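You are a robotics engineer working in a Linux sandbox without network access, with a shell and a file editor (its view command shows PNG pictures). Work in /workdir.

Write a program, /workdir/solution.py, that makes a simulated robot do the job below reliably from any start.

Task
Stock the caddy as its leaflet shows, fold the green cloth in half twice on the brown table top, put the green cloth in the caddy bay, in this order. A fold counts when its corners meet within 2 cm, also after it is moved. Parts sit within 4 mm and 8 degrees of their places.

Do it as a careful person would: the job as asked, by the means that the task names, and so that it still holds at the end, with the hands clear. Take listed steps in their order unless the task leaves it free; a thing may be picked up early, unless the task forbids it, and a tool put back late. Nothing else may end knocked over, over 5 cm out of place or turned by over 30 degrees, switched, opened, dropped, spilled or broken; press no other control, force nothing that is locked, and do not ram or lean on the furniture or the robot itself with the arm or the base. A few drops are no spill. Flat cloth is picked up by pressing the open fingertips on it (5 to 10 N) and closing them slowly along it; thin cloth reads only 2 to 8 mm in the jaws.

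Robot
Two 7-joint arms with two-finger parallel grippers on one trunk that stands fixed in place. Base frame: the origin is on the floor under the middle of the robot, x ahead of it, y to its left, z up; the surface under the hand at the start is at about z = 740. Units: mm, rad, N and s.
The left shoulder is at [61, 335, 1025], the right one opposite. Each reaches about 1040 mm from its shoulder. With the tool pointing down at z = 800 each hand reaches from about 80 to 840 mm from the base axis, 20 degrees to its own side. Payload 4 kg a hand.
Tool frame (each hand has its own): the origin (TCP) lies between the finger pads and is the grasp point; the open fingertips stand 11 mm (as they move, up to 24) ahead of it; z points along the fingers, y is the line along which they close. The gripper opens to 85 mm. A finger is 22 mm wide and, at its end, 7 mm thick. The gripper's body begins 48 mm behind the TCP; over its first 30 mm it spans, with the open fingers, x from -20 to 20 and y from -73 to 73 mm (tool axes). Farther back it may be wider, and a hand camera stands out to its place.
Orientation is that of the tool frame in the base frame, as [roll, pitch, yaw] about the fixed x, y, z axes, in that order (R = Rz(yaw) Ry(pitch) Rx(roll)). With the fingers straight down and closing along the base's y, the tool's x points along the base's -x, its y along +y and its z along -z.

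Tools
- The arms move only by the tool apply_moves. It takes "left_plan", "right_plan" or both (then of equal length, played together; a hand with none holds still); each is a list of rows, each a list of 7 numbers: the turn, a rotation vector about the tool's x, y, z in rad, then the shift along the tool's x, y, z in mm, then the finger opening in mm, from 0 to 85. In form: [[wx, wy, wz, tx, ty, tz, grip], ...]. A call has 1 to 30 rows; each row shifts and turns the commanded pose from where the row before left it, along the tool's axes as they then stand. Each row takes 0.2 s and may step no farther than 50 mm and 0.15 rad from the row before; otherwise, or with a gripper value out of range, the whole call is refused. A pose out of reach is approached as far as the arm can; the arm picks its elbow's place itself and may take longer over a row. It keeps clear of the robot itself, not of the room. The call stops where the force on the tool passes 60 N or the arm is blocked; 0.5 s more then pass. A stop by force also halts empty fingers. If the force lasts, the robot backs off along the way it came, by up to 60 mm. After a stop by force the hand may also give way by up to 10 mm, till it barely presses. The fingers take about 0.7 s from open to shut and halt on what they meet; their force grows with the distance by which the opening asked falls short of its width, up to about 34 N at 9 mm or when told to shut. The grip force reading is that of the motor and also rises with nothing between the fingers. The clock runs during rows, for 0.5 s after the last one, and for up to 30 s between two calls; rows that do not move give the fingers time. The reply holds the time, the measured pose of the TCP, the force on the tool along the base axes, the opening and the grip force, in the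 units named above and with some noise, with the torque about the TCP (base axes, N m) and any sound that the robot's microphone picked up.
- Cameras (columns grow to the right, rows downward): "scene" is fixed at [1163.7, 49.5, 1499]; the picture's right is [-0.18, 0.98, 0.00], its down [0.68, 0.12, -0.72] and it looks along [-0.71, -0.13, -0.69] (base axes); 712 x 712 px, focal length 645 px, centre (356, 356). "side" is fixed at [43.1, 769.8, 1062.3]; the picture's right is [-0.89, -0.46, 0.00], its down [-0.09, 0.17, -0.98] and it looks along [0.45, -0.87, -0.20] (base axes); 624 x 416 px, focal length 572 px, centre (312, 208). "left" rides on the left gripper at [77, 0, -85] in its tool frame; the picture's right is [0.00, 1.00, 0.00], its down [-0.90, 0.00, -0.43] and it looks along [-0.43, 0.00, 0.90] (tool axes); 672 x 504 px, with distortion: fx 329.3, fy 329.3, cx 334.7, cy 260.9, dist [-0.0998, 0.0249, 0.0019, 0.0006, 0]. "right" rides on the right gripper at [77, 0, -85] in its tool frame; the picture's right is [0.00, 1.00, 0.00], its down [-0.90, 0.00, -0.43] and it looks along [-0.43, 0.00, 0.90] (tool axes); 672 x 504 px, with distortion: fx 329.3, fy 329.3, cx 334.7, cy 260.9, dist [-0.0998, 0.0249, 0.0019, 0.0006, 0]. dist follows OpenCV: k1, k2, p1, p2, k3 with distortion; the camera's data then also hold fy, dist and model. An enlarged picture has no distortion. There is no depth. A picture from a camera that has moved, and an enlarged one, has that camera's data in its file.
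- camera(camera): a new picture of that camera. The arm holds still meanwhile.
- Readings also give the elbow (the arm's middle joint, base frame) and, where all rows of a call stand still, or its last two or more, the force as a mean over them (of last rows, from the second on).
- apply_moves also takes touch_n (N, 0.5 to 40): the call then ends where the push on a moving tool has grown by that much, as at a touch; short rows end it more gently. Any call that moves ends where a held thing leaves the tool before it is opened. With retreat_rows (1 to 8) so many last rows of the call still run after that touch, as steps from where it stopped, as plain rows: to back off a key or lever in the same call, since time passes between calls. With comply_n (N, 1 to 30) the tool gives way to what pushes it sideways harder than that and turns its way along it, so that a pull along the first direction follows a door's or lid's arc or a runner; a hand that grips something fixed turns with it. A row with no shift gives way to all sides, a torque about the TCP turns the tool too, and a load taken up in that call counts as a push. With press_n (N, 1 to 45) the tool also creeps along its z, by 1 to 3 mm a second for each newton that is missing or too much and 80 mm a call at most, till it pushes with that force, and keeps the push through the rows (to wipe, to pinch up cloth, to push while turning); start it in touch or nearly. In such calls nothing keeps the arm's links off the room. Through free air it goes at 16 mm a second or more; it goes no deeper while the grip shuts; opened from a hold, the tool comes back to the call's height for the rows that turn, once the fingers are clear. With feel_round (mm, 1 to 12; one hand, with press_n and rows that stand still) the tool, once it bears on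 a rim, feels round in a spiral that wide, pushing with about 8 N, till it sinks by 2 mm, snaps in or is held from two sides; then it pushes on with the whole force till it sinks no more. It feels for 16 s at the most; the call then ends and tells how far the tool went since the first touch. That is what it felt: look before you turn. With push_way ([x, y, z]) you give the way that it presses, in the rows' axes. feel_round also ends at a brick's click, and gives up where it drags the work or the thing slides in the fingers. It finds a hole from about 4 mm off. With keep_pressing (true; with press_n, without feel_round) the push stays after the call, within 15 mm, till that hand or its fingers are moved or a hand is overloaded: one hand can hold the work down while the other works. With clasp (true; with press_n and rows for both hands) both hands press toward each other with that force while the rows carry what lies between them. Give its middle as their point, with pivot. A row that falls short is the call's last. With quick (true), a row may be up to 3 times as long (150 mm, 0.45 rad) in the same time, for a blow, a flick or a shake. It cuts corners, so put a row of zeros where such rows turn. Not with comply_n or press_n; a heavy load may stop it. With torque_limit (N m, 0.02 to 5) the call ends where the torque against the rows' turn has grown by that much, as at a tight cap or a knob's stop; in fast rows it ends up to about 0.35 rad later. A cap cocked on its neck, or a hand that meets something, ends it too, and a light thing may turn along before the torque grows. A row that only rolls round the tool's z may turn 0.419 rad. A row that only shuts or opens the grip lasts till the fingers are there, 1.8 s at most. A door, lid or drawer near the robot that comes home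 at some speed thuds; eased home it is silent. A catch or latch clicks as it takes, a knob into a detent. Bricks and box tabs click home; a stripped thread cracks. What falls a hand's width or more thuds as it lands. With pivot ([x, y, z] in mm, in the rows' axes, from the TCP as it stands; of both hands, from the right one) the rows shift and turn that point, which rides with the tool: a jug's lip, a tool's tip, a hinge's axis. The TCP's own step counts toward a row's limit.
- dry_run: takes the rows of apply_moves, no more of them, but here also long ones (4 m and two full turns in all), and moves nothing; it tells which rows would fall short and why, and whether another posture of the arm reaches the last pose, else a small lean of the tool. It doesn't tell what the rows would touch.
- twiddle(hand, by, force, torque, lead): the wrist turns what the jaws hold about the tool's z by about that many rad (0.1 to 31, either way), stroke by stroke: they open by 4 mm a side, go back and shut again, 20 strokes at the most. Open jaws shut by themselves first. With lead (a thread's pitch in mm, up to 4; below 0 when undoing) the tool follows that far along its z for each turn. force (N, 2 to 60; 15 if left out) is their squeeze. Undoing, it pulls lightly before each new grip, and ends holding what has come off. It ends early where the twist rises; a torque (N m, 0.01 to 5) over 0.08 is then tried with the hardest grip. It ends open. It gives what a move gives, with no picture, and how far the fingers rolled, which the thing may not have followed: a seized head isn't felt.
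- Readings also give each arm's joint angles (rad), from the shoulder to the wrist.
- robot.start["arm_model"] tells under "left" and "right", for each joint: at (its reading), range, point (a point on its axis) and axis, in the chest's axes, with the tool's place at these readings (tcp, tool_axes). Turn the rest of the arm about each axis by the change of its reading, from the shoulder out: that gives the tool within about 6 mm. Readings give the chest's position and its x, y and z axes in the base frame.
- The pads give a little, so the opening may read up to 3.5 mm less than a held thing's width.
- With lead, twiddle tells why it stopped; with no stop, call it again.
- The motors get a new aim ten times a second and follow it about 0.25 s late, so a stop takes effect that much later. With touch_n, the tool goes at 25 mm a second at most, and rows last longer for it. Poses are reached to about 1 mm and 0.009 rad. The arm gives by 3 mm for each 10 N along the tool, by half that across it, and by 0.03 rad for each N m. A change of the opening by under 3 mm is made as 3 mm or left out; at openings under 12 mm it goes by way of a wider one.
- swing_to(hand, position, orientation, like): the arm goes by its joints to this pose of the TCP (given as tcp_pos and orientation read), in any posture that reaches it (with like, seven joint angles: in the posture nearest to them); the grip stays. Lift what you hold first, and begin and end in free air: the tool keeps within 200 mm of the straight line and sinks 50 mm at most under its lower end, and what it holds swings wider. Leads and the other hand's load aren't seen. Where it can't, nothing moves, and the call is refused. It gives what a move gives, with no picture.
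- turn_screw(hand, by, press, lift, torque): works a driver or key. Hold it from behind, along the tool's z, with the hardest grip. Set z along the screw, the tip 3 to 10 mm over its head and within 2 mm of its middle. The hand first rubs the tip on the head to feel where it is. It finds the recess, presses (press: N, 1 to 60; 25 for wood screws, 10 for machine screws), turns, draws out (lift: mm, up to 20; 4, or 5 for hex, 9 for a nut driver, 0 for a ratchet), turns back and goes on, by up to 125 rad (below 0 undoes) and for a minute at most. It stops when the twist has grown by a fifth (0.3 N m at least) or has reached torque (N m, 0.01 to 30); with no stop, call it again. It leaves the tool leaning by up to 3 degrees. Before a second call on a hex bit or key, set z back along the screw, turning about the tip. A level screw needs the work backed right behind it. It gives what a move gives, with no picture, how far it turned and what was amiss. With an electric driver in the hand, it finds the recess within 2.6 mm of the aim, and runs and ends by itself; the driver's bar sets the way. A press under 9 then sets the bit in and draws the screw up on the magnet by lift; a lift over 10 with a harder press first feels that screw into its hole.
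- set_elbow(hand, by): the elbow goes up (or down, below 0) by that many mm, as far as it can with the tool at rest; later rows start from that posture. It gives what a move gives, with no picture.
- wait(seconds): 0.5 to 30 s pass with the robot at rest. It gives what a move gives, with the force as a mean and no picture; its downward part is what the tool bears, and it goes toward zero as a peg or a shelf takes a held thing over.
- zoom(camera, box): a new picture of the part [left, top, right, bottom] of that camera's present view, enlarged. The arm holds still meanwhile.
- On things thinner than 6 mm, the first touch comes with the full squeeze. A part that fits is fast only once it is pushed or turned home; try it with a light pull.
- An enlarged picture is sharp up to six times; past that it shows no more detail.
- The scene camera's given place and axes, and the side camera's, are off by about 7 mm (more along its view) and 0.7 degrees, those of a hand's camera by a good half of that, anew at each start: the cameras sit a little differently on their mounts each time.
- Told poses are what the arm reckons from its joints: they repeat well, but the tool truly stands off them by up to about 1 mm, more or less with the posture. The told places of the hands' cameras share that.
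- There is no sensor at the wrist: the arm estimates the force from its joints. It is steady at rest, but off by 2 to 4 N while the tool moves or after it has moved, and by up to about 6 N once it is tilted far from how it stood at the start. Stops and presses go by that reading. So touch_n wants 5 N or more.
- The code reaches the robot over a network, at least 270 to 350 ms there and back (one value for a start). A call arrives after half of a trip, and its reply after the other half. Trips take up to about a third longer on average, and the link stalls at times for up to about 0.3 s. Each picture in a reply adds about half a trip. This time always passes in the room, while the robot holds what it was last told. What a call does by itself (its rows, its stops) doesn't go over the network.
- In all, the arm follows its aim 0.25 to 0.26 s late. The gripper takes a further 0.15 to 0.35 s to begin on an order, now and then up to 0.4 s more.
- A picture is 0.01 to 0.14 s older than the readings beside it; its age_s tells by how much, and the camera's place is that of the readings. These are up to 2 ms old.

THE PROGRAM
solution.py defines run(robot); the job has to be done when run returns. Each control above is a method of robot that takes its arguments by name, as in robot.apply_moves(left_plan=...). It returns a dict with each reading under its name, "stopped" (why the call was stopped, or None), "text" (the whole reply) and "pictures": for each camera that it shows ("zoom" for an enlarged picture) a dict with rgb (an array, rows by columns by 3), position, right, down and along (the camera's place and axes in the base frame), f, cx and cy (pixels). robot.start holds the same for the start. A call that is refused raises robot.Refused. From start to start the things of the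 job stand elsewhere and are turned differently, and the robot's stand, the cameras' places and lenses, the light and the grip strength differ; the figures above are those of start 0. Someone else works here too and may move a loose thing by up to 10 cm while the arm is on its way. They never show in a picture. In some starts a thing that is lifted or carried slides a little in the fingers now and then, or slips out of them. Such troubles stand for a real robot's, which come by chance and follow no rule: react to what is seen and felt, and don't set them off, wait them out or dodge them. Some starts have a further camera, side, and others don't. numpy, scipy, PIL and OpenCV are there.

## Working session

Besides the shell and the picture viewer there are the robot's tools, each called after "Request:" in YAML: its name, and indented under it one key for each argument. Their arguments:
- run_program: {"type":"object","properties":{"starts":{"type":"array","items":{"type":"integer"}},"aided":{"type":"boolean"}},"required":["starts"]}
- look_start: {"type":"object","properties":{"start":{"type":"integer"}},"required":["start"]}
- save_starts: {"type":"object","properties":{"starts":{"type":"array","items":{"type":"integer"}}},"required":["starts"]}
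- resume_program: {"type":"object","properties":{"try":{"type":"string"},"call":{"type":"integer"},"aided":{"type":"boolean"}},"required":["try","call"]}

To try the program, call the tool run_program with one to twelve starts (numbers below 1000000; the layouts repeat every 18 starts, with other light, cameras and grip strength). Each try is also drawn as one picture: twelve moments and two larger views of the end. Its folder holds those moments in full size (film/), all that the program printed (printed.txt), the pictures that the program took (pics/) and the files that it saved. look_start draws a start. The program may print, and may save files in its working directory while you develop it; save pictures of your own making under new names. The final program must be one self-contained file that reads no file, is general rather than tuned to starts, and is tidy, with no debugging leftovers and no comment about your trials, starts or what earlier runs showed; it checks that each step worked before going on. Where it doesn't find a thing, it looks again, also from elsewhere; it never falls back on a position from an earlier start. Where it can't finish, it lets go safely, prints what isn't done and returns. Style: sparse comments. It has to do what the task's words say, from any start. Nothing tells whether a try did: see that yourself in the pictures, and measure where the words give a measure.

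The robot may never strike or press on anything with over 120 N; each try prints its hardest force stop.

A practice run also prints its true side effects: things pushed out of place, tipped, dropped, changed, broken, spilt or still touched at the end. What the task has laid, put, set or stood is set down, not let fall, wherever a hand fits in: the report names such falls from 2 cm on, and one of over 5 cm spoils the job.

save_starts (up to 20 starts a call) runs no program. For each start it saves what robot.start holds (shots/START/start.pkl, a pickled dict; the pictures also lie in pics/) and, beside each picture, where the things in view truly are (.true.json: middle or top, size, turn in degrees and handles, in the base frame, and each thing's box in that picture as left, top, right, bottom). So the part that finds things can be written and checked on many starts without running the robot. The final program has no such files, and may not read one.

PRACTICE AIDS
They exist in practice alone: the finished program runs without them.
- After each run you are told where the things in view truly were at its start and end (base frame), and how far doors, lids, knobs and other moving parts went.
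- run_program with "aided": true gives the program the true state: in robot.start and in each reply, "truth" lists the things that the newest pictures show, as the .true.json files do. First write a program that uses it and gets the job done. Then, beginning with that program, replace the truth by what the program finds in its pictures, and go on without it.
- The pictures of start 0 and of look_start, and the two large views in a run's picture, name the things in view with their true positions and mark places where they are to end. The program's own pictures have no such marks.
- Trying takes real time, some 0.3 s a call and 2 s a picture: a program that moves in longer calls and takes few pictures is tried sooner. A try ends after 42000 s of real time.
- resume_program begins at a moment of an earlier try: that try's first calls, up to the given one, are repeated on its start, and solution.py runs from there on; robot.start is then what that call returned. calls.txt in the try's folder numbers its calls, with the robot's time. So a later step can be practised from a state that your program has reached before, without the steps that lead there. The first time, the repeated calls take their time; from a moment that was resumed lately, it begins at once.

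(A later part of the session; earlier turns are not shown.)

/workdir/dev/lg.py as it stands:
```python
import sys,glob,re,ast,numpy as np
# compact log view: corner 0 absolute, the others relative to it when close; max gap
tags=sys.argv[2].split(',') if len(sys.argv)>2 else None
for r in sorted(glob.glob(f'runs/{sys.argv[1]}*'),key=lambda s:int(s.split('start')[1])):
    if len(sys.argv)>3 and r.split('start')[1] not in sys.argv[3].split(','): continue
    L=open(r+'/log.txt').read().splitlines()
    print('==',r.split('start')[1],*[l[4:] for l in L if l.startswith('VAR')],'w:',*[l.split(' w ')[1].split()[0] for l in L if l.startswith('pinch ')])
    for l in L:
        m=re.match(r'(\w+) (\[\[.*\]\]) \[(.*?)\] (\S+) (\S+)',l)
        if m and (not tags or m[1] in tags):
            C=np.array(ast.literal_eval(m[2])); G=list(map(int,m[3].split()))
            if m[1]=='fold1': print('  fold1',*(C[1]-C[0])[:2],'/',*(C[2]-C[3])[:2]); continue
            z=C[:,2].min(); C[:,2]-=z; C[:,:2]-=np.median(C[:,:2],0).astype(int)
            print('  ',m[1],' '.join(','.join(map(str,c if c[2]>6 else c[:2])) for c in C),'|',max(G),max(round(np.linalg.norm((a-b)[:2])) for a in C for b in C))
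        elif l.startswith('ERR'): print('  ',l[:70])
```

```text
truly, parts that move: white mailer right inner wall turns from 90 (shut) to 0 (open) degrees: 0 at the start, 0 to 0 on the way, 0 at the end; white mailer right wall top turns from 90 (shut) to 0 (open) degrees: 0 at the start, 0 to 0 on the way, 0 at the end; white mailer right front ear turns from 90 (shut) to 0 (open) degrees: -0 at the start, -0 to -0 on the way, -0 at the end; white mailer right outer wall turns from 90 (shut) to 0 (open) degrees: -0 at the start, -0 to -0 on the way, -0 at the end; white mailer front wall turns from 90 (shut) to 0 (open) degrees: 0 at the start, 0 to 0 on the way, 0 at the end; white mailer right back ear turns from 90 (shut) to 0 (open) degrees: 0 at the start, 0 to 0 on the way, 0 at the end; white mailer back wall turns from 90 (shut) to 0 (open) degrees: -0 at the start, -0 to -0 on the way, -0 at the end; white mailer left front ear turns from 90 (shut) to 0 (open) degrees: -0 at the start, -0 to -0 on the way, -0 at the end

start 178: the program ran to its end; ended at 322 s after 149 calls; force stops 0; side effects: none; picture: runs/022_start178/film.png
truly, at the start (base frame, mm): blue caddy middle [568.0, -298.0, 773.0], turned -94.0 degrees; filler tub middle [510.0, -130.0, 761.0], turned 78.0 degrees; roller sleeve middle [750.0, -70.0, 778.0], turned -169.0 degrees; stain bottle middle [730.0, -134.0, 773.0], turned -177.0 degrees; green cloth middle [586.0, 166.0, 741.0], its own corners [[452.0, -43.0, 741.0], [754.0, -1.0, 741.0], [712.0, 361.0, 741.0], [411.0, 318.0, 741.0]], 100% lying open; brown table top top [730.0, 225.0, 740.0], turned -90.0 degrees; caddy bay top [603.0, -301.0, 746.0], turned -94.0 degrees; white mailer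 right inner wall middle [540.0, 387.0, 741.0], turned to 0.0 degrees (shut 90.0, open 0.0); white mailer right wall top middle [540.0, 419.0, 741.0], turned to 0.0 degrees (shut 90.0, open 0.0)
truly, at the end (base frame, mm): blue caddy middle [561.0, -304.0, 773.0], turned -95.0 degrees; filler tub middle [440.0, -232.0, 767.0], turned -5.0 degrees; roller sleeve middle [433.0, -298.0, 800.0], turned 172.0 degrees; stain bottle middle [428.0, -353.0, 779.0], turned 97.0 degrees; green cloth middle [613.0, -309.0, 764.0], its own corners [[664.0, -399.0, 747.0], [624.0, -398.0, 747.0], [667.0, -382.0, 751.0], [658.0, -387.0, 751.0]], 17% lying open; brown table top top [730.0, 225.0, 740.0], turned -90.0 degrees; caddy bay top [596.0, -307.0, 746.0], turned -95.0 degrees; white mailer right front ear middle [455.0, 460.0, 741.0], turned to -0.0 degrees (shut 90.0, open 0.0); white mailer front wall middle [454.0, 570.0, 741.0], turned to 0.0 degrees (shut 90.0, open 0.0); white mailer right outer wall middle [540.0, 452.0, 741.0], turned to -0.0 degrees (shut 90.0, open 0.0); white mailer right wall top middle [540.0, 419.0, 741.0], turned to 0.0 degrees (shut 90.0, open 0.0); white mailer middle [540.0, 570.0, 741.0], turned -90.0 degrees; white mailer right inner wall middle [540.0, 387.0, 741.0], turned to 0.0 degrees (shut 90.0, open 0.0); white mailer left front ear middle [455.0, 680.0, 741.0], turned to -0.0 degrees (shut 90.0, open 0.0); white mailer right back ear middle [624.0, 460.0, 741.0], turned to 0.0 degrees (shut 90.0, open 0.0); leaflet middle [916.0, -173.0, 873.0], turned -86.0 degrees
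truly, parts that move: white mailer right inner wall turns from 90 (shut) to 0 (open) degrees: 0 at the start, 0 to 0 on the way, 0 at the end; white mailer right wall top turns from 90 (shut) to 0 (open) degrees: 0 at the start, 0 to 0 on the way, 0 at the end; white mailer right front ear turns from 90 (shut) to 0 (open) degrees: -0 at the start, -0 to -0 on the way, -0 at the end; white mailer front wall turns from 90 (shut) to 0 (open) degrees: 0 at the start, 0 to 0 on the way, 0 at the end; white mailer right outer wall turns from 90 (shut) to 0 (open) degrees: -0 at the start, -0 to -0 on the way, -0 at the end; white mailer right back ear turns from 90 (shut) to 0 (open) degrees: 0 at the start, 0 to 0 on the way, 0 at the end; white mailer back wall turns from 90 (shut) to 0 (open) degrees: -0 at the start, -0 to -0 on the way, -0 at the end; white mailer left outer wall turns from 90 (shut) to 0 (open) degrees: -0 at the start, -0 to -0 on the way, -0 at the end

start 179: the program ran to its end; ended at 270 s after 132 calls; force stops 0; side effects: none; picture: runs/022_start179/film.png
truly, at the start (base frame, mm): blue caddy middle [545.0, -367.0, 773.0], turned -89.0 degrees; filler tub middle [631.0, -197.0, 761.0], turned 122.0 degrees; roller sleeve middle [479.0, -162.0, 778.0], turned -133.0 degrees; stain bottle middle [405.0, -229.0, 773.0], turned -40.0 degrees; green cloth middle [557.0, 68.0, 741.0], its own corners [[380.0, -107.0, 741.0], [684.0, -132.0, 741.0], [722.0, 231.0, 741.0], [418.0, 255.0, 741.0]], 100% lying open; brown table top top [680.0, 175.0, 740.0], turned -90.0 degrees; caddy bay top [580.0, -367.0, 746.0], turned -89.0 degrees; white mailer right inner wall middle [490.0, 337.0, 741.0], turned to 0.0 degrees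 (shut 90.0, open 0.0)
truly, at the end (base frame, mm): blue caddy middle [545.0, -367.0, 773.0], turned -89.0 degrees; filler tub middle [416.0, -309.0, 767.0], turned 108.0 degrees; roller sleeve middle [418.0, -376.0, 800.0], turned -162.0 degrees; stain bottle middle [418.0, -432.0, 779.0], turned -25.0 degrees; green cloth middle [596.0, -354.0, 756.0], its own corners [[661.0, -438.0, 754.0], [654.0, -438.0, 747.0], [665.0, -425.0, 753.0], [658.0, -428.0, 753.0]], 19% lying open; brown table top top [680.0, 175.0, 740.0], turned -90.0 degrees; caddy bay top [580.0, -367.0, 746.0], turned -89.0 degrees; white mailer front wall middle [404.0, 520.0, 741.0], turned to 0.0 degrees (shut 90.0, open 0.0); white mailer right front ear middle [405.0, 410.0, 741.0], turned to -0.0 degrees (shut 90.0, open 0.0); white mailer middle [490.0, 520.0, 741.0], turned -90.0 degrees; white mailer right outer wall middle [490.0, 402.0, 741.0], turned to -0.0 degrees (shut 90.0, open 0.0); white mailer left front ear middle [405.0, 630.0, 741.0], turned to -0.0 degrees (shut 90.0, open 0.0); white mailer right wall top middle [490.0, 369.0, 741.0], turned to 0.0 degrees (shut 90.0, open 0.0); white mailer right inner wall middle [490.0, 337.0, 741.0], turned to 0.0 degrees (shut 90.0, open 0.0); white mailer left outer wall middle [490.0, 638.0, 741.0], turned to -0.0 degrees (shut 90.0, open 0.0); white mailer back wall middle [576.0, 520.0, 741.0], turned to -0.0 degrees (shut 90.0, open 0.0)
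truly, parts that move: white mailer right inner wall turns from 90 (shut) to 0 (open) degrees: 0 at the start, 0 to 0 on the way, 0 at the end; white mailer front wall turns from 90 (shut) to 0 (open) degrees: 0 at the start, 0 to 0 on the way, 0 at the end; white mailer right front ear turns from 90 (shut) to 0 (open) degrees: -0 at the start, -0 to -0 on the way, -0 at the end; white mailer right outer wall turns from 90 (shut) to 0 (open) degrees: -0 at the start, -0 to -0 on the way, -0 at the end; white mailer left front ear turns from 90 (shut) to 0 (open) degrees: -0 at the start, -0 to -0 on the way, -0 at the end; white mailer right wall top turns from 90 (shut) to 0 (open) degrees: 0 at the start, 0 to 0 on the way, 0 at the end; white mailer left outer wall turns from 90 (shut) to 0 (open) degrees: -0 at the start, -0 to -0 on the way, -0 at the end; white mailer back wall turns from 90 (shut) to 0 (open) degrees: -0 at the start, -0 to -0 on the way, -0 at the end
```

```bash
cd /workdir; python3 dev/lg.py 022 fold1,fold2,pushed,clamped,laid,bay | grep -v "clamped -[23][0-9],-18"; for s in 162 163 164 165 166 167 172 174 177 178 179; do echo $s $(grep -E "^  jaws" runs/022_start$s/log.txt | tail -1 | cut -d' ' -f4) $(grep -E "^pushed" runs/022_start$s/log.txt | cut -d']' -f1-4) $(grep -E "^  pile" runs/022_start$s/log.txt | sed 's/.*overhang//' | cut -c1-6) $(grep inbay runs/022_start$s/log.txt); done
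```

```text
== 162 0 (30, 1, 1) w: 2.1 2.1 6.8
  fold1 8 5 / 4 5
   fold2 -5,6 -1,-1 5,1 1,-4 | 12 12
   pushed -2,4 -4,-2,10 5,2 2,-4 | 12 10
   clamped -5,7,17 -2,0,19 24,0 2,-5,13 | 34 30
   laid 8,3,29 -1,0,28 2,-12 -2,-1,22 | 33 16
   bay 10,4 1,-1 0,1 -3,-2 | 14 14
== 163 1 (30, -1, 0) w: 2.8 6.0 8.0
  fold1 16 3 / 2 1
   fold2 -3,4 11,-6,13 1,1 -1,0 | 20 17
   pushed -3,3 6,-4,23 1,1 -1,-1 | 24 11
   clamped -9,5,26 9,0,26 7,0 -7,1,20 | 31 19
   laid 4,-3,21 -1,-1 2,15 -7,0,19 | 28 18
   bay 6,-11 0,1 1,16,20 -1,-2,7 | 33 27
== 164 2 (30, -1, 1) w: 2.3 2.1 7.6
  fold1 5 7 / 3 6
   fold2 -7,7 -3,0,11 8,0 4,-5 | 17 17
   pushed -5,4 -7,-2,18 6,2,9 5,-4,10 | 19 14
   clamped -6,10,16 -5,0,20 6,1 6,-1,10 | 23 16
   laid 6,-4,11 -4,-6,11 4,6 -3,3 | 18 14
   bay 7,-8 -3,-8 3,12,8 -5,8,8 | 22 21
== 165 3 (36, 1, 1) w: 2.4 2.7 8.7
  fold1 6 7 / 3 5
   fold2 -8,10 -1,-2,13 4,3 1,-3 | 19 16
   pushed -3,4 -6,-3,22 5,3,10 4,-3,11 | 23 13
   clamped -2,8,9 -4,0,27 19,1 3,0,19 | 35 23
   laid 5,12,26 -1,-2,42 -5,-1 1,0,31 | 42 16
   bay 5,10 -3,0,10 2,-1 -1,-3 | 16 14
== 166 4 (36, -1, 0) w: 2.7 2.7 8.1
  fold1 6 8 / 4 6
   fold2 -7,1 -3,-4 6,5 3,0 | 14 14
   pushed -2,2 -4,-6,7 5,6 3,-1 | 15 15
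   clamped -8,9,28 -6,-1,36 15,1 6,-4,8 | 42 24
   laid 8,-14,26 -1,-15,23 2,19 -8,14,7 | 42 34
   bay 6,-12 -3,-10 3,27,19 -5,9,22 | 43 39
== 167 5 (36, -1, 1) w: 2.7 2.7 4.3
  fold1 5 9 / 3 6
   fold2 -7,2 -5,-5 8,3 5,-2 | 16 15
   pushed -5,3 -6,-5 9,4 6,-2 | 18 17
   clamped -4,3 -5,-6,11 8,3 5,-3 | 19 16
   laid 123,-109,27 114,-118,22 -118,115 -114,108 | 330 329
   bay 124,-126,9 109,-131 -112,133 -108,126 | 351 350
== 169 7 (44, 1, 1) w:
   ERR Failed('the filler tub could not be seated') Traceback (most recen
== 172 10 (44, -1, 0) w: 2.4 2.4 4.4
  fold1 6 8 / 3 6
   fold2 -7,5 -3,-1,8 7,1 4,-5 | 15 15
   pushed -6,6 -5,-2,7 8,3 6,-2 | 15 14
   clamped -8,6 -5,-2,8 7,3 5,-2 | 15 15
   laid 114,-108,28 102,-114,21 -104,114 -102,107 | 312 311
   bay 111,-120,9 100,-117 -102,123 -100,117 | 323 323
== 174 12 (44, -1, 1) w: 2.5 2.5 4.8
  fold1 5 8 / 3 5
   fold2 -4,4 -5,-3 7,3 4,-3 | 14 13
   pushed -4,3 -10,-6 7,3 4,-3 | 20 19
   clamped -4,4 -10,-7,7 7,3 4,-3 | 21 20
   laid 118,-120,24 103,-129,26 -104,128 -102,120 | 334 333
   bay 100,-147,10 89,-144 -91,151 -89,143 | 354 354
== 177 15 (54, 1, 1) w: 3.3 2.7 8.1
  fold1 5 7 / 3 6
   fold2 -4,5 1,0,9 2,0 -1,-5 | 10 10
   pushed -1,4 -1,0,15 5,1 2,-5 | 16 9
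   clamped -3,5,11 0,0,15 0,0 1,-6 | 15 12
   laid 8,0,15 1,-14,18 0,15 -1,0,9 | 34 29
   bay 8,-1 1,-6 0,0 -5,2 | 13 13
== 178 16 (54, -1, 0) w: 4.5 3.6 8.1
  fold1 6 6 / 2 7
   fold2 -4,1 -1,-1 4,4 1,-3 | 9 9
   pushed -2,2 -4,-2,7 3,3 2,-4 | 11 9
   clamped -4,2 -2,-2,11 2,2 2,-4 | 12 8
   laid 3,-6,19 -21,-18 7,11,17 -2,6,18 | 44 40
   bay 3,-7 -37,-6 6,10 -3,5 | 46 46
== 179 17 (54, -1, 1) w: 2.4 2.7 8.8
  fold1 5 8 / 3 6
   fold2 -5,0 -3,-3 6,5 4,0 | 13 12
   pushed -3,1 -4,-3 6,6 3,0 | 15 13
   clamped -3,0 -1,0,17 4,7 2,1 | 19 10
   laid 2,-7 -6,-8 3,16,8 -1,7 | 27 26
   bay 2,-5,7 -5,-5 6,8 -1,5 | 18 17
162 4.8 pushed [[303, 211, 723], [301, 205, 733], [310, 209, 728], [307, 203, 729 -32.1 inbay 26122 [ -35.3 -102. 153.5 -58.1 111.3 90.3 -21.6 62.5]
163 14.4 pushed [[403, 320, 729], [412, 313, 750], [407, 318, 727], [405, 316, 729 -28.1 inbay 18658 [-46.8 12.6 111. -81.8 140.1 74.8 -38.9 44.6]
164 3.9 pushed [[304, 204, 724], [302, 198, 742], [315, 202, 733], [314, 196, 734 -27.1 inbay 19091 [ 14.4 77. -53.3 78.9 -54.8 -87.8 79.8 -100.9]
165 4.5 pushed [[352, 280, 719], [349, 273, 741], [360, 279, 729], [359, 273, 730 -31.4 inbay 25077 [ 94.7 99.7 -73.4 74.2 -45.3 -84.2 97.2 -57.4]
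166 12.0 pushed [[301, 156, 720], [299, 148, 727], [308, 160, 724], [306, 153, 724 -30.9 inbay 19315 [ 30.6 -76.6 109.6 -88. 142.4 67.9 -38. 45.9]
167 2.3 pushed [[374, 270, 743], [373, 262, 744], [388, 271, 741], [385, 265, 742 -9.02 inbay 45558 [ 26.7 -36.9 106.9 -71.2 40.3 282.5 -94.6 221.2]
172 2.4 pushed [[322, 215, 738], [323, 207, 745], [336, 212, 741], [334, 207, 742 -10.8 inbay 38326 [-11.7 -25. 116.1 -63.7 55.2 234. -87.3 188.8]
174 2.5 pushed [[331, 219, 744], [325, 210, 745], [342, 219, 741], [339, 213, 742 -8.64 inbay 48778 [ 43.3 -59.9 99.4 -80.1 12.8 283.2 -116.1 206.6]
177 4.5 pushed [[309, 274, 735], [309, 270, 749], [315, 271, 734], [312, 265, 736 -23.4 inbay 27635 [118.6 88. -73.1 69.2 -46.8 -79.5 111.9 -72.1]
178 4.5 pushed [[355, 230, 732], [353, 226, 738], [360, 231, 731], [359, 224, 733 -26.5 inbay 19068 [ 17.6 -77.9 112.7 -85.6 117.7 79.8 -43.2 55.5]
179 4.4 pushed [[308, 150, 734], [307, 146, 740], [317, 155, 734], [314, 149, 736 -23.8 inbay 20209 [ 21.2 -69.5 116.3 -73.7 119.5 90.5 -30.6 100.8]
```

```bash
cd /workdir && cat src/f_stock.py
```

```text
# ---------------------------------------------------------------- stocking

def hand_points(grip):
    """Points on the outside of the fingers, the gripper and its camera, in the tool frame."""
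    tip, half = tip_reach(grip), grip / 2
    points = [(x * wide, y * side, z) for x in (-1, 0, 1) for y in (-1, 1) for wide, side, z in (
        (11, half, tip), (11, half + 8, tip), (11, half + 11, tip - 18), (12, half + 16, tip - 35), (16, half + 27, tip - 48),
        (20, 63 + grip / 8, -52), (20, 63 + grip / 8, -80), (20, 30, -48))]
    points += [(*p[:2], z) for p in 45 * ring(12) for z in (-80, -120)]
    points += [(x, y, -72) for x in (45, 65, 95) for y in (-46, -23, 0, 23, 46)]
    return np.array(points, float)


def clearance(points, posts):
    """Least distance of the points from upright cylinders (place, radius, top)."""
    return min([np.maximum(np.hypot(*(points[:, :2] - place[:2]).T) - radius, points[:, 2] - top).min()
                for place, radius, top in posts] + [99.0])


def upright_tilt(axis):
    """How far the hand leans, away from its camera, when a part with this axis in the tool frame is upright."""
    return np.arctan2(axis[0], -axis[2])


def resting_tilt(axis):
    """The tilt at which the hand sets such a part down: upright if it can lean that far, else lying."""
    if abs(axis[1]) > 0.7:
        return 0.0
    tilt = upright_tilt(axis)
    return tilt if abs(tilt) < 0.7 else wrap(tilt + np.pi / 2, np.pi)


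class Stocking:
    """Finds the caddy and the parts and seats them, with the right hand. `held` is (foot, axis) in the tool frame."""

    def __init__(self, rig):
        self.rig, self.arm, self.parts = rig, rig.right, leaflet_parts()
        self.caddy, self.held, self.span, self.misses = None, None, 0, 0

    def views_round(self, place):
        turns = (-1, 0, 1) if self.arm.pose()[3] < np.pi else (1, 0, -1)
        return [self.arm.look_at(place - 35 * k * Y, np.pi + k * np.pi / 2, 400) for k in turns]

    def survey(self):
        """Finds the caddy and the parts beside it, and sets the hand camera's mount by the caddy."""
        arm = self.arm
        views = self.rig.start_views()
        older = [view for view in views if view.mount is arm.mount]
        guess = spot_caddy(older) or spot_caddy(views)
        arm.swing(arm.vantage(guess.centre if guess else arm.position, np.pi, 400))
        for attempt in range(4):
            views = self.views_round((guess.centre if guess else at((560, -300 + 150 * attempt), 0)) + 95 * Y)
            guess = spot_caddy(views)
            self.caddy = guess and fit_caddy(guess, views + older, (14, 8, 4, 3), arm.mount)
            if self.caddy:
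                self.spot_parts(views)
                return
            arm.mount[:], older = 0, []
            guess = guess or spot_caddy(self.rig.fixed_views())
        raise Failed('the caddy was not found')

    def refit(self, views, guess=None):
        """Sharpens the caddy's place; tells whether the pictures show it where it was, or where guessed."""
        covers = [part.body(part.foot, part.axis, 3) for part in self.parts if part.foot is not None]
        caddy = fit_caddy(guess or self.caddy, views, (14, 8, 4, 3) if guess else (5, 3, 2), covers=covers)
        note('  caddy', caddy and caddy.point(-127, 0, 0) - self.caddy.point(-127, 0, 0))  #dev
        if caddy:
            self.caddy = caddy
            for part in self.parts:
                part.foot = caddy.point(*part.seat) if part.seated else part.foot
        return caddy is not None

    def find_caddy(self):
        for offset in (0, 150 * Y, -150 * Y):
            views = self.views_round(self.caddy.centre + offset)
            if self.refit(views, spot_caddy(views)):
                return
        raise Failed('the caddy was not found again')

    def spot_parts(self, views):
        """Notes where the pictures show the parts that are still loose; gives those."""
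        poses = {part: spot_part(views, part, self.caddy.floor) for part in self.parts if not part.seated}
        for part, pose in poses.items():
            part.foot, part.axis = pose or (part.foot, part.axis)
            told(self.rig, part, pose and pose[0], f'spot {pose and pose[1]}')  #dev
        return [part for part, pose in poses.items() if pose]

    def find(self, part):
        """Looks for the part where it was last seen, and then over the rest of the table."""
        places = [self.caddy.centre + offset for offset in (150 * Y, 0, 330 * Y, -200 * Y)]
        for place in places if part.foot is None else [part.foot, *places]:
            views = self.views_round(place)
            self.refit(views)
            if part in self.spot_parts(views):
                return
        raise Failed(f'the {part.name} was not found')

    def posts(self, but):
        """What stands on the table and on the caddy."""
        posts = [(self.caddy.point(*Caddy.PEG, 0), 8, Caddy.PEG_TOP)]
        for part in self.parts:
            if part is not but and part.foot is not None:
                top = part.body(part.foot, part.axis)[:, 2].max()
                posts += [(part.foot + k * part.height * part.axis, part.radius, top) for k in (0, 0.5, 1)]
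        return posts

    def room(self, part, position, yaw, lean, grip):
        """How much room the hand has in this pose."""
        points = position + hand_points(grip) @ attitude(yaw, lean).T
        own = self.caddy.own(points)
        outside = (abs(own[:, :2]) - Caddy.HALF).max(1)
        inside = np.min([own[:, 0] - Caddy.BAY[0], Caddy.BAY[1] - own[:, 0], Caddy.BAY[2] - abs(own[:, 1])], 0)
        above = 2 * (own[:, 2] - np.where(own[:, 0] < Caddy.BAY[0] - 8, Caddy.BLOCK, Caddy.RIM))
        # The leaflet may stand right behind a far part, leaning back.
        behind = max(part.body(part.foot, part.axis, 8)[:, 0].max(), self.caddy.centre[0] + Caddy.HALF[0] + 20)
        return min(clearance(points, self.posts(part)), np.max([outside, inside, above], 0).min(),
                   (behind + 0.4 * (points[:, 2] - TABLE) - points[:, 0]).min())

    def grasps(self, part):
        """Ways to take the part: the TCP's place, the yaw, the tilt and the span between the jaws."""
        across = 2 * part.radius
        if part.standing:
            for yaw, tilt in product(np.arange(24) * np.pi / 12, np.arange(-4, 5) * 0.15):
                yield part.foot + Z * (part.hold + tip_reach(across) * np.cos(tilt) + 11 * abs(tilt)), yaw, tilt, across
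            return
        ways = list(product(range(0, 4, 1 if part.axis[2] < 0.25 else 2), np.arange(-2, 3) * 0.25, (0, -1, 1)))
        # To stand a lying part up the hand leans far over its top, and there is room for that only toward the right.
        for quarter, tilt, shift in ways + [(0, 0.95, 0)] * bool(part.axis[1] < -0.8):
            yaw, span = angle_of(part.axis) + quarter * np.pi / 2, part.height if quarter % 2 else across
            along = attitude(yaw, tilt * heading(yaw))[:, 2]
            tip = part.foot + part.axis * part.height / 2 + 8 * along + shift * (4 if quarter % 2 else 9) * heading(yaw)
            tip[2] = max(tip[2], part.body(part.foot, part.axis)[:, 2].min() + 5 + 11 * np.sin(abs(tilt)))
            yield tip - tip_reach(span) * along, yaw, tilt, span

    def best_grasp(self, part):
        """The one with most room, or None. The hand leans only as far as the reach asks, or to stand the part up."""
        options = []
        for position, yaw, tilt, span in self.grasps(part):
            lean = tilt * heading(yaw)
            axis = part.axis @ attitude(yaw, lean)
            if self.arm.reaches(position + 60 * Z, yaw, lean) and -0.65 < resting_tilt(axis) < 0.9:
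                room = self.room(part, position, yaw, lean, min(span + 18, 85))
                stands = -axis[2] > 0.78 and room > 4
                turn = abs(self.arm.roll(position, yaw, lean) - np.pi)
                merit = min(room, 20) + 40 * stands - 25 * abs(tilt) - 12 * (span == part.height) - turn
                options += [(merit, position, yaw, tilt, span)] * bool(room > 3)
        note('  grasp merit', options and round(max(o[0] for o in options)))  #dev
        return max(options, key=lambda o: o[0])[1:] if options else None

    def nudge(self, part):
        """Draws the part away from the caddy's walls with the shut fingertips on top of it."""
        arm, caddy, middle = self.arm, self.caddy, part.foot + 0.45 * part.height * part.axis
        own, top = caddy.own(middle)[:2], middle[2] + (0.55 * part.height if part.standing else part.radius)
        out = own - np.clip(own, np.negative(Caddy.HALF), Caddy.HALF)
        way = unit(caddy.axes[:, :2] @ out if out.any() else at(caddy.bay - middle, 0))
        above = at(middle, top + tip_reach(0) + 12)
        yaws = [yaw for yaw in angle_of(way) + np.arange(4) * np.pi / 2 if arm.reaches(above + 50 * Z, yaw)]
        if not yaws:
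            raise Failed(f'the {part.name} is out of reach')
        yaw = max(yaws, key=lambda a: min(self.room(part, above - 12 * Z, a, LEVEL, 0), 6) + 9 * abs(heading(a) @ way))
        arm.fly(above, yaw, grip=0)
        arm.go(dict(by=-20 * Z), touch_n=6, step=3)
        note('nudge', arm.position - above, arm.read('contact_force'), way)  #dev
        arm.go(dict(by=22 * way), dict(by=40 * Z), step=5)

    def seat_yaw(self, part):
        """The yaw with most room at the part's seat."""
        options = []
        for yaw in self.caddy.pose[2] + np.arange(0, 2 * np.pi, np.pi / 8):
            lean = upright_tilt(self.held[1]) * heading(yaw)
            position = self.caddy.point(*part.seat) - attitude(yaw, lean) @ self.held[0]
            if self.arm.reaches(position + 80 * Z, yaw, lean):
                room = self.room(part, position, yaw, lean, 2 * part.radius + 14)
                inward = -heading(yaw) @ unit(self.caddy.centre - at(position, 0))
                options.append((min(room, 18) + 3 * inward - abs(self.arm.roll(position, yaw, lean) - np.pi), yaw))
        if not options:
            raise Mishap(f'the seat of the {part.name} is out of reach')
        return max(options)[1]

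    def measure(self, view, part, reaches):
        """Sharpens the part's place; tells whether the picture shows it there."""
        mark = part.foot + part.mark_middle * part.axis

        def placing(x):
            axis = rotation(x[2] * Z) @ part.axis
            return mark + at(x, 0) - part.mark_middle * axis, axis

        # A mark that is about as long as it is wide tells nothing of the direction.
        swing = 0.01 if abs(part.mark[2] - part.mark[1] - 2 * part.mark[0]) > 20 else 1e-4
        foot, axis, agree = fit_part(view, part, placing, np.array([2, 2, swing]) * reaches[0], reaches)
        told(self.rig, part, foot, f'measure {agree:.2f} {evidence(view, part, foot, axis):.2f}')  #dev
        if agree > 0.3:
            part.foot, part.axis = foot, axis
        return agree > 0.3 and evidence(view, part, foot, axis) > 0.3

    def pick(self, part, position, yaw, tilt, span):
        arm, self.span = self.arm, span
        lean, middle = tilt * heading(yaw), part.height / 2
        offset = position - part.foot - middle * part.axis
        above = Z * (part.body(part.foot, part.axis)[:, 2].max() + 18 + tip_reach(self.span) - position[2])
        arm.fly(arm.pulled_in(at(position, CRUISE), lean), yaw, lean, grip=min(self.span + 18, 85))
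        for reaches in ((9, 5, 2.5), (4, 2.5, 1.5)):
            if not self.measure(arm.look(), part, reaches):
                raise Mishap(f'the {part.name} is not where it was')
            position = part.foot + middle * part.axis + offset
            arm.go(dict(to=position + above))
        if arm.go(dict(to=position + above - 10 * Z), dict(to=position), touch_n=12):
            raise Mishap(f'the hand met something on its way to the {part.name}')
        arm.go(dict(grip=self.span - 12), rest=2)
        note('grip', part.name, arm.width, arm.read('finger_force'), 'tilt', round(tilt, 2), 'yaw', round(yaw, 2))  #dev
        if not self.holding():
            raise Mishap(f'the {part.name} is not in the jaws')
        view = arm.look()
        self.measure(view, part, (3, 2, 1.5))
        self.note_held(view, part)

    def holding(self):
        return abs(self.arm.width - self.span + 1) < 5

    def note_held(self, view, part):
        self.held = (part.foot - self.arm.position) @ self.arm.axes, part.axis @ self.arm.axes
        part.in_camera = view.local(part.foot), part.axis @ view.pose()[1]

    def in_hand(self, view, part):
        """Notes how the part now sits in the jaws: as before, unless the picture clearly shows that it slid."""
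        if not self.holding():
            raise Mishap(f'the {part.name} slipped')
        (eye, axes), grasp, across = view.pose(), self.arm.position, self.arm.axes[:, 1]
        foot, axis = eye + axes @ part.in_camera[0], axes @ part.in_camera[1]

        def fit(sunk, tipped):
            def placing(x):
                turn = rotation((tipped + x[2]) * across)
                return grasp + turn @ (foot - grasp) - (sunk + x[0]) * Z + x[1] * np.cross(across, Z), turn @ axis
            return fit_part(view, part, placing, np.array([4, 3, 0.05]), (3, 2, 1.5))

        now = fit(0, 0)
        for tips in ([0], np.arange(-3, 4) * 0.1):
            if now[2] < 0.7:
                best = max((fit(sunk, tipped) for sunk in range(0, 21, 3) for tipped in tips),
                           key=lambda f: f[2] - np.linalg.norm(f[0] - foot) / 200)
                now = best if best[2] > now[2] + 0.15 else now
        note('  in hand', (now[0] - foot) @ self.arm.axes, 57 * (now[1] - axis), round(now[2], 2), self.arm.width)  #dev
        part.foot, part.axis = now[:2] if now[2] > 0.7 and np.linalg.norm(now[0] - foot) > 2 else (foot, axis)
        told(self.rig, part, part.foot, 'held')  #dev
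        self.note_held(view, part)

    def ground(self, part, points):
        """The height of what stands at or close to each of these places."""
        over_caddy = (abs(self.caddy.own(points)[..., :2]) < np.add(Caddy.HALF, 12)).all(-1)
        heights = np.where(over_caddy, Caddy.RIM, TABLE)
        for place, radius, top in self.posts(part):
            heights = np.maximum(heights, top * (np.linalg.norm((points - place)[..., :2], axis=-1) < radius + 11))
        return heights

    def carry(self, part, foot, yaw, tilt):
        """Takes the held part's foot to that place by the lowest way: straight, or round by the bay."""
        arm, lean = self.arm, tilt * heading(yaw)
        start = arm.pose()
        end = arm.changed(start, dict(to=foot - attitude(yaw, lean) @ self.held[0], yaw=yaw, lean=lean))
        core = np.linspace(self.held[0], self.held[0] + part.height * self.held[1], 5)
        points, shares = np.r_[hand_points(self.span), part.body(*self.held), core], np.linspace(0, 1, 41)[:, None]

        def route(bow, turned):
            poses = start + (end - start) * np.where(np.arange(8) < 3, shares, np.minimum(shares / turned, 1))
            poses[:, :3] += bow * np.sin(np.pi * shares ** 1.5) * self.caddy.axes[:, 0]
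            way = np.array([at(p, 0) + points @ attitude(p[3], p[4:7]).T for p in poses])
            poses[:, 2] = maximum_filter1d((self.ground(part, way) + 9 - way[..., 2]).max(1), 9)
            return poses[::4]

        def cost(poses):
            legs = np.diff(poses, axis=0)
            rows = np.maximum(np.linalg.norm(legs[:, :3], axis=1) / 35, np.linalg.norm(legs[:, 3:7], axis=1) / 0.14)
            reached = all(arm.reaches(p[:3], p[3], p[4:7]) for p in poses[1:-1])
            return not reached, rows @ (poses[1:, 2] - TABLE - np.linalg.norm(self.held[0]) + 10) ** 2

        poses = min((route(*way) for way in product((0, 40, 80, 120), (0.5, 1))), key=cost)
        note('  route', *(poses[:, 2] - TABLE - np.linalg.norm(self.held[0])).astype(int))  #dev
        arm.go(*[dict(to=p[:3], yaw=p[3], lean=p[4:7]) for p in (*poses, end)], step=35)

    def line_up(self, part):
        """Brings the part over its seat, until a picture shows both as they were thought to be."""
        for _ in range(5):
            held, above = self.held, self.caddy.point(*part.seat[:2], max(part.entry + 12, Caddy.RIM + 12))
            self.carry(part, above, self.seat_yaw(part), upright_tilt(held[1]))
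            view = self.arm.look()
            self.in_hand(view, part)
            if not self.refit([view]):
                self.find_caddy()
            elif np.linalg.norm(self.held[0] - held[0]) < 4 and abs(upright_tilt(self.held[1]) - upright_tilt(held[1])) < 0.07:
                return
        raise Mishap(f'the {part.name} could not be lined up with its seat')

    def insert(self, part):
        arm, seat = self.arm, self.caddy.point(*part.seat)
        goal, depth = seat - arm.axes @ self.held[0], part.entry - seat[2]
        arm.go(dict(to=goal + Z * (depth + 5)))
        touched = arm.go(dict(to=goal + Z * (depth + 3)), dict(to=goal), touch_n=8, step=4)
        note('  down', touched, arm.position - goal, arm.read('contact_force'))  #dev
        if touched and arm.position[2] - goal[2] > 5:
            self.rig.play({arm: [[0] * 6 + [arm.grip]] * 3}, press_n=10, feel_round=3, push_way=(-Z @ arm.axes).tolist())
            note('  felt', arm.position - goal)  #dev
        return arm.position[2] - goal[2] < min(depth - 4, 12)

    def release(self, part):
        part.foot, part.axis = self.arm.position + self.arm.axes @ self.held[0], self.arm.axes @ self.held[1]
        self.held = None
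        self.arm.go(dict(grip=min(self.span + 12, 85)))
        self.arm.go(dict(by=Z * (part.height - part.hold + 25)))

    def set_in_bay(self, part):
        """Sets the held part down in the bay: upright if it can be, else lying with its top toward the right."""
        middle, tilt = self.caddy.bay, resting_tilt(self.held[1])
        axes = {yaw: attitude(yaw, tilt * heading(yaw)) @ self.held[1] for yaw in np.pi * np.array([1.5, 1.25, 1, 0.75, 0.5])}
        yaw = min(axes, key=lambda a: (not self.arm.reaches(middle + 90 * Z, a, tilt * heading(a)), round(2 * axes[a][1])))
        foot = middle - at(part.height / 2 * axes[yaw], part.body(np.zeros(3), axes[yaw])[:, 2].min())
        self.carry(part, foot + 40 * Z, yaw, tilt)
        self.arm.go(dict(by=-20 * Z))
        self.arm.go(dict(by=-24 * Z), touch_n=7, step=4)
        self.release(part)

    def sits(self, view, part):
        self.refit([view])
        seat = self.caddy.point(*part.seat)
        foot, _, agree = fit_part(view, part, lambda x: (seat + x, Z), np.array([4, 4, 0.7]), (3, 2, 1.5))
        told(self.rig, part, foot, f'sits {agree:.2f} {foot - seat}')  #dev
        return agree > 0.4 and dist(foot, seat) < 4 and abs(foot[2] - seat[2]) < 6

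    def advance(self, part):
        """One round with the part: stands it up if it has fallen over, else seats it. Tells whether it then sits."""
        if dist(part.foot, self.caddy.point(*part.seat)) < 10:
            if self.sits(self.arm.look_at(part.foot, self.caddy.pose[2] + np.pi, 240), part):
                return True
        grasp = self.best_grasp(part)
        self.misses += 1
        if grasp is None or self.misses % 3 == 0:
            self.nudge(part)
            return False
        self.pick(part, *grasp)
        self.misses = 0
        if not part.standing:
            self.set_in_bay(part)
            return False
        for _ in range(3):
            self.line_up(part)
            if self.insert(part):
                self.release(part)
                return self.sits(self.arm.look(), part)
        raise Mishap(f'the {part.name} does not go into its seat')

    def let_go(self, part):
        """Frees the hand after a mishap; a part that it still holds is set down first."""
        if self.held is not None and self.holding():
            self.set_in_bay(part)
        self.held = None
        self.arm.go(dict(grip=min(self.span + 18, 85)))

    def stock(self, part):
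        for attempt in range(14):
            try:
                if attempt or part.foot is None:
                    self.let_go(part)
                    self.find(part)
                if self.advance(part):
                    part.seated, part.foot, part.axis = True, self.caddy.point(*part.seat), Z
                    return
            except Mishap as mishap:
                note('MISHAP', mishap)  #dev
                self.arm.look(); self.rig.fixed_views()  #dev
                continue
        self.let_go(part)
        raise Failed(f'the {part.name} could not be seated')
```

```bash
cd /workdir && grep -v "spot" runs/022_start169/log.txt | cut -c1-170 | head -75; grep -c . runs/022_start169/log.txt; grep -E "^(MISHAP|STOP)" runs/022_start169/log.txt | cut -c1-90 | sort | uniq -c
```

```text
VAR 7 (44, 1, 1)
    flat filler [0. 0. 1.] 0.97 1.96
    flat roller [0. 0. 1.] 0.79 1.46
    flat stain  [0. 0. 1.] 0.89 1.88
  grasp merit 60
   measure 1.00 0.99 filler pic 3 err [ 0.4 -0.2  0. ] tilt 0 t 32.4
   measure 1.00 0.99 filler pic 4 err [ 1. -0.  0.] tilt 0 t 34.4
grip filler tub 48.5 22.6 tilt 0.0 yaw 3.67
   measure 1.00 0.99 filler pic 5 err [ 1. -0.  0.] tilt 0 t 40.1
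  route 9 9 9 38 38 39 39 39 49 49 39
  in hand [ 0.2  0.  -0.5] [ 0.2 -0.1  0. ] 1.0 48.5
   held filler pic 6 err [ 1.5 -0.2  0.4] tilt 0 t 44.7
  caddy None
  caddy [0.8 0.2 0. ]
  route 39 39 39 39 39 39 39 39 39 39 39
  in hand [ 0.1  0.  -0.4] [ 0.2 -0.1 -0. ] 1.0 48.5
   held filler pic 10 err [1.1 0.1 0. ] tilt 0 t 64.5
  caddy None
  caddy [ 0.2 -0.2  0. ]
  route 39 39 39 39 39 39 39 39 39 39 39
  in hand [-0.2 -0.  -0.2] [ 0.4 -0.2 -0. ] 1.0 48.5
   held filler pic 14 err [ 0.9 -0.  -0.4] tilt 0 t 84.2
  caddy None
  caddy [0.2 0.1 0. ]
  route 39 39 39 39 39 39 39 39 39 39 39
  in hand [-0.3  0.  -0.2] [ 0.5 -0.2 -0. ] 1.0 48.5
   held filler pic 18 err [1.6 0.1 0.2] tilt 1 t 103.9
  caddy None
  caddy [ 0.1 -0.2  0. ]
  route 39 39 39 39 39 39 39 39 39 39 39
  in hand [ 0.1 -0.  -0.3] [ 0.1  0.  -0. ] 1.0 48.5
   held filler pic 22 err [ 1.7 -0.1  1.2] tilt 0 t 121.7
  caddy None
  caddy [0.  0.1 0. ]
MISHAP the filler tub could not be lined up with its seat
  route 39 39 39 39 39 39 39 39 39 39 39
STOP stopped in row 7 (right hand): the force on the tool changed by as much as was asked; the commanded pose now lies on the row's line, as far along as the tool got
  caddy [-0.2  0.   0. ]
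    flat filler [0. 0. 1.] 0.94 1.94
    flat roller [0. 0. 1.] 0.29 0.51
    flat stain  [0. 0. 1.] 0.82 1.42
  grasp merit 60
   measure 1.00 0.96 filler pic 30 err [1.  0.5 0. ] tilt 0 t 169.7
   measure 1.00 0.97 filler pic 31 err [1.5 0.2 0. ] tilt 0 t 171.5
grip filler tub 48.5 23.3 tilt 0.0 yaw 3.4
   measure 1.00 0.99 filler pic 32 err [ 1.4 -0.1  0. ] tilt 0 t 177.5
  route 38 38 39 39 39 39 39 39 39 39 39
  in hand [ 0.1  0.  -0.2] [ 0.1  0.  -0. ] 1.0 48.5
   held filler pic 33 err [ 1.3 -0.4 -0.4] tilt 0 t 181.3
  caddy None
  caddy [ 0.2 -0.1  0. ]
  route 39 39 39 39 39 39 39 39 39 39 39
  in hand [-0.   0.  -0.3] [ 0.2 -0.1 -0. ] 1.0 48.5
   held filler pic 37 err [ 2.  -0.2 -0.5] tilt 0 t 199.1
  caddy None
  caddy [-0.  0.  0.]
  route 39 39 39 39 39 39 39 39 39 39 39
  in hand [-0.  -0.  -0.3] [ 0.3 -0.1  0. ] 1.0 48.5
   held filler pic 41 err [ 1.2 -0.5  0.1] tilt 0 t 218.9
  caddy None
  caddy [0.1 0.1 0. ]
  route 39 39 39 39 39 39 39 39 39 39 39
  in hand [-0.  -0.  -0.1] [ 0.1  0.1 -0. ] 1.0 48.5
   held filler pic 45 err [1.9 0.6 0.1] tilt 0 t 236.6
  caddy None
  caddy [-0.  -0.1  0. ]
  route 39 39 39 39 39 39 39 39 39 39 39
  in hand [ 0.  -0.  -0.3] [ 0.2 -0.1 -0. ] 1.0 48.5
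   held filler pic 49 err [ 2.  -0.1  0.2] tilt 0 t 254.6
  caddy None
  caddy [-0.2  0.2  0. ]
MISHAP the filler tub could not be lined up with its seat
  route 39 39 39 39 39 39 39 39 39 39 39
  caddy [-0.  -0.2  0. ]
    flat filler [0. 0. 1.] 0.94 1.93
566
     14 MISHAP the filler tub could not be lined up with its seat
     13 STOP stopped in row 7 (right hand): the force on the tool changed by as much as was asked;
```

```bash
cd /workdir && sed '/^stocked/q' runs/022_start167/log.txt | grep -v "spot" | cut -c1-150 | head -90; cat src/c_caddy.py | sed -n 30,102p
```

```text
VAR 5 (36, -1, 1)
    flat filler [0. 0. 1.] 0.98 1.96
    flat roller [0. 0. 1.] 0.89 1.82
    flat stain  [0. 0. 1.] 0.76 1.6
  grasp merit 60
   measure 1.00 0.99 filler pic 3 err [-0.3  0.3  0. ] tilt 0 t 33.2
   measure 0.98 0.99 filler pic 4 err [0.1 0.2 0. ] tilt 0 t 35.2
grip filler tub 48.4 32.1 tilt 0.0 yaw 3.67
   measure 0.97 0.95 filler pic 5 err [-0.2  0.3  0. ] tilt 0 t 41.3
  route 8 8 13 38 38 39 39 39 39 39 39
  in hand [11.3  0.  12.8] [-9.5 -3.3 -0.9] 0.96 47.6
   held filler pic 6 err [-0.7  0.6 -0.8] tilt 11 t 45.6
  caddy None
  caddy [ -6.6 -62.8   0. ]
  route 42 42 42 41 41 41 41 40 40 40 39
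STOP stopped in row 17 (right hand): the held thing left the tool; the commanded pose is now the measured one
MISHAP a move was stopped: stopped in row 17 (right hand): the held thing left the tool; the commanded pose is now the measured one
  caddy [0.4 0.  0. ]
    flat filler [0. 0. 1.] 0.75 1.34
    flat roller [0. 0. 1.] 0.86 1.74
    flat stain  [0. 0. 1.] 0.67 1.16
  grasp merit 59
   measure 0.20 0.68 filler pic 14 err [-15.9  -3.8  -9. ] tilt 40 t 81.7
MISHAP the filler tub is not where it was
  caddy [-0.1 -0.   0. ]
    flat filler [0. 0. 1.] 0.85 1.81
    flat roller [0. 0. 1.] 0.88 1.55
    flat stain  [0.8 0.6 0. ] 0.26 0.55
  grasp merit 59
   measure 0.27 0.68 filler pic 19 err [-16.1  -2.8  -9. ] tilt 40 t 102.3
MISHAP the filler tub is not where it was
  caddy [0.1 0.  0. ]
    flat filler [0. 0. 1.] 0.85 1.77
    flat roller [0. 0. 1.] 0.87 1.53
    flat stain  [0.8 0.6 0. ] 0.27 0.58
  grasp merit 59
STOP stopped in row 3 (right hand): the force on the tool changed by as much as was asked; the commanded pose now lies on the row's line, as far along
nudge [-0.2 -0.3 -0.4] [ 0.  -1.2  0.9] [ 1.  -0.2  0. ]
  caddy [ 0.  -0.1  0. ]
    flat filler [0. 0. 1.] 0.97 1.97
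    flat roller [0. 0. 1.] 0.87 1.53
    flat stain  [0.7 0.7 0. ] 0.26 0.52
  caddy [0.5 0.1 0. ]
   sits 0.72 [-9.1  0.8  0.1] filler pic 27 err [-5.4  0.8 -5.9] tilt 15 t 150.3
  grasp merit 59
   measure 0.80 0.95 filler pic 28 err [-5.  -0.8 -6. ] tilt 15 t 153.7
   measure 0.60 0.92 filler pic 29 err [-4.4 -0.8 -6. ] tilt 15 t 155.8
grip filler tub 51.1 33.4 tilt 0.0 yaw 4.19
   measure 0.58 0.69 filler pic 30 err [-5.5 -3.7 -5. ] tilt 14 t 161.9
  route 38 38 38 38 38 38 38 38 38 38 38
STOP stopped in row 4 (right hand): the held thing left the tool; the commanded pose is now the measured one
MISHAP a move was stopped: stopped in row 4 (right hand): the held thing left the tool; the commanded pose is now the measured one
  caddy [-2.3  0.8  0. ]
    flat filler [0. 0. 1.] 0.95 1.95
    flat roller [0. 0. 1.] 0.88 1.55
    flat stain  [0.7 0.7 0. ] 0.25 0.57
  grasp merit 59
   measure 0.52 0.93 filler pic 35 err [-6.6 -0.1 -7. ] tilt 22 t 185.0
   measure 0.45 0.86 filler pic 36 err [-6.5 -0.7 -7. ] tilt 22 t 187.0
grip filler tub 53.4 32.7 tilt 0.0 yaw 4.19
MISHAP the filler tub is not in the jaws
  caddy [-2.1  1.2  0. ]
    flat filler [0. 0. 1.] 0.96 1.96
    flat roller [0. 0. 1.] 0.89 1.55
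    flat stain  [0.8 0.6 0. ] 0.26 0.52
  grasp merit 59
   measure 0.57 0.93 filler pic 41 err [-6.1 -0.1 -7. ] tilt 20 t 214.4
   measure 0.50 0.73 filler pic 42 err [-6.9 -3.2 -7. ] tilt 20 t 216.4
grip filler tub 53.0 32.5 tilt 0.0 yaw 4.19
MISHAP the filler tub is not in the jaws
  caddy [-1.5  1.   0. ]
    flat filler [0. 0. 1.] 0.96 1.96
    flat roller [0. 0. 1.] 0.87 1.52
    flat stain  [0.8 0.6 0. ] 0.26 0.55
  grasp merit 59
STOP stopped in row 3 (right hand): the force on the tool changed by as much as was asked; the commanded pose now lies on the row's line, as far along
nudge [-0.  -0.  -2.2] [ 0.9 -0.6  1.3] [ 1.  -0.3  0. ]
  caddy [-0.1 -0.   0. ]
    flat filler [0. 0. 1.] 0.98 1.98
    flat roller [0. 0. 1.] 0.88 1.55
    flat stain  [0.8 0.6 0. ] 0.26 0.54
  caddy [ 0.2 -0.1  0. ]
   sits 1.00 [-0.7 -0.4  0.7] filler pic 50 err [-0.   0.3  0.7] tilt 0 t 271.2
  grasp merit 60
   measure 0.77 0.94 roller pic 51 err [1.7 1.5 0. ] tilt 0 t 274.4
   measure 0.77 0.95 roller pic 52 err [1.5 1.6 0. ] tilt 0 t 276.1
grip roller sleeve 34.7 32.5 tilt 0.0 yaw 3.67
   measure 0.72 0.85 roller pic 53 err [0.6 1.2 0. ] tilt 0 t 282.6
  route 8 9 9 9 39 57 57 57 76 76 76
  in hand [-5.  -0.  26.2] [ 4.4  0.4 -0.2] 0.45 33.1
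            return TABLE
        sunk = own[0] > self.BAY[0] or any(dist(own, hole) < hole[2] - 8 for hole in self.HOLES)
        return self.FLOOR if sunk else self.BLOCK

    def outline(self, view):
        """Points on the border of the blue paint as the camera sees it, with their outward normals."""
        (length, width), (near, far, inner) = self.HALF, self.BAY
        sides = [((-length, -85), (-length, 85), (-1, 0), self.BLOCK), ((length, -85), (length, 85), (1, 0), self.RIM),
                 ((near, -70), (near, 70), (1, 0), self.RIM), ((far, -70), (far, 70), (-1, 0), self.RIM)]
        for s in (1, -1):
            sides += [((-75, s * width), (150, s * width), (0, s), self.RIM),
                      ((-155, s * width), (-105, s * width), (0, s), self.BLOCK),
                      ((-65, s * inner), (135, s * inner), (0, -s), self.RIM)]
        rows = [[*p, *n, top, self.FLOOR] for a, b, n, top in sides for p in np.linspace(a, b, 12)]
        rows += [[x + r * n[0], y + r * n[1], -n[0], -n[1], self.BLOCK, self.BLOCK]
                 for x, y, r in self.HOLES for n in ring(32)]
        rows = np.array(rows)
        points, normals = rows[:, :2] @ self.axes.T[:2] + self.centre, rows[:, 2:4] @ self.axes.T[:2]
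        facing = ((view.told - points) * normals).sum(1) > 0
        points[:, 2] = np.where(facing, rows[:, 5], rows[:, 4])
        return points + normals * view.local(points)[:, 2:] * 0.2 / view.focal[0], normals


def spot_caddy(views):
    """Matches the caddy's plan against the blue in the pictures."""
    cells = grid((200, -750), (1050, 600), 4, 764)
    blue = sum(v.sample(cells, v.tone('blue')) * v.shows(cells) for v in views).astype(np.float32)
    patch = grid((-216, -216), (217, 217), 4, 0)
    best = (0, None)
    for turn in np.arange(0, 2 * np.pi, 0.06):
        x, y = np.moveaxis(Caddy(0, 0, turn).own(patch)[..., :2], -1, 0)
        outside = np.maximum(abs(x) - Caddy.HALF[0], abs(y) - Caddy.HALF[1])
        paint = (outside < 4) & ((outside > -11) | (x < Caddy.BAY[0]))
        kernel = paint - 0.6 * (~paint & (outside < 22))
        score = cv2.filter2D(blue, -1, (kernel / paint.sum()).astype(np.float32), borderType=cv2.BORDER_CONSTANT)
        k = np.unravel_index(np.argmax(score), score.shape)
        if score[k] > best[0]:
            best = (score[k], Caddy(*cells[k][:2], turn))
    return best[1] if best[0] > 0.3 else None


def fit_caddy(caddy, views, reaches, mount=None, covers=()):
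    """Snaps the caddy to the pictures' edges, and with it the camera's `mount` if given. None if it won't fit."""
    free = 3 if mount is None else 9
    images = [v.contrast('blue') for v in views]
    for reach in reaches:
        found, expected = [], 0
        for view, image in zip(views, images):
            points, normals = caddy.outline(view)
            shown = view.shows(points) & ~view.hidden(points, covers)
            hits, sound = view.edges(points, normals, image, reach, 18)
            sound &= shown
            expected += ((normals[shown] @ caddy.axes)[:, :2] ** 2).sum(0)
            found.append((view, view.local(hits[sound]), caddy.own(points[sound]), normals[sound] @ caddy.axes))
        if sum(len(f[1]) for f in found) < 20:
            return None

        def misses(x):
            trial, shift = Caddy(*x[:3]), None if mount is None else x[3:]
            return np.concatenate([((trial.own(v.lift(rays, p[:, 2], shift)) - p) * n).sum(1)
                                   for v, rays, p, n in found] + [x[3:] / MOUNT_SPREAD[:free - 3]] * 4)

        start = caddy.pose if mount is None else np.r_[caddy.pose, mount]
        fit = least_squares(misses, start, loss='cauchy', f_scale=reach / 6,
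                            x_scale=np.r_[3, 3, 0.02, MOUNT_SPREAD][:free])
        caddy = Caddy(*fit.x[:3])
        if mount is not None:
            mount[:] = fit.x[3:]
    normals = np.concatenate([f[3] for f in found])
    agreeing = (normals[abs(fit.fun[:len(normals)]) < 1.2, :2] ** 2).sum(0)
    return caddy if np.all(agreeing > np.maximum(0.55 * expected, 4)) else None
```

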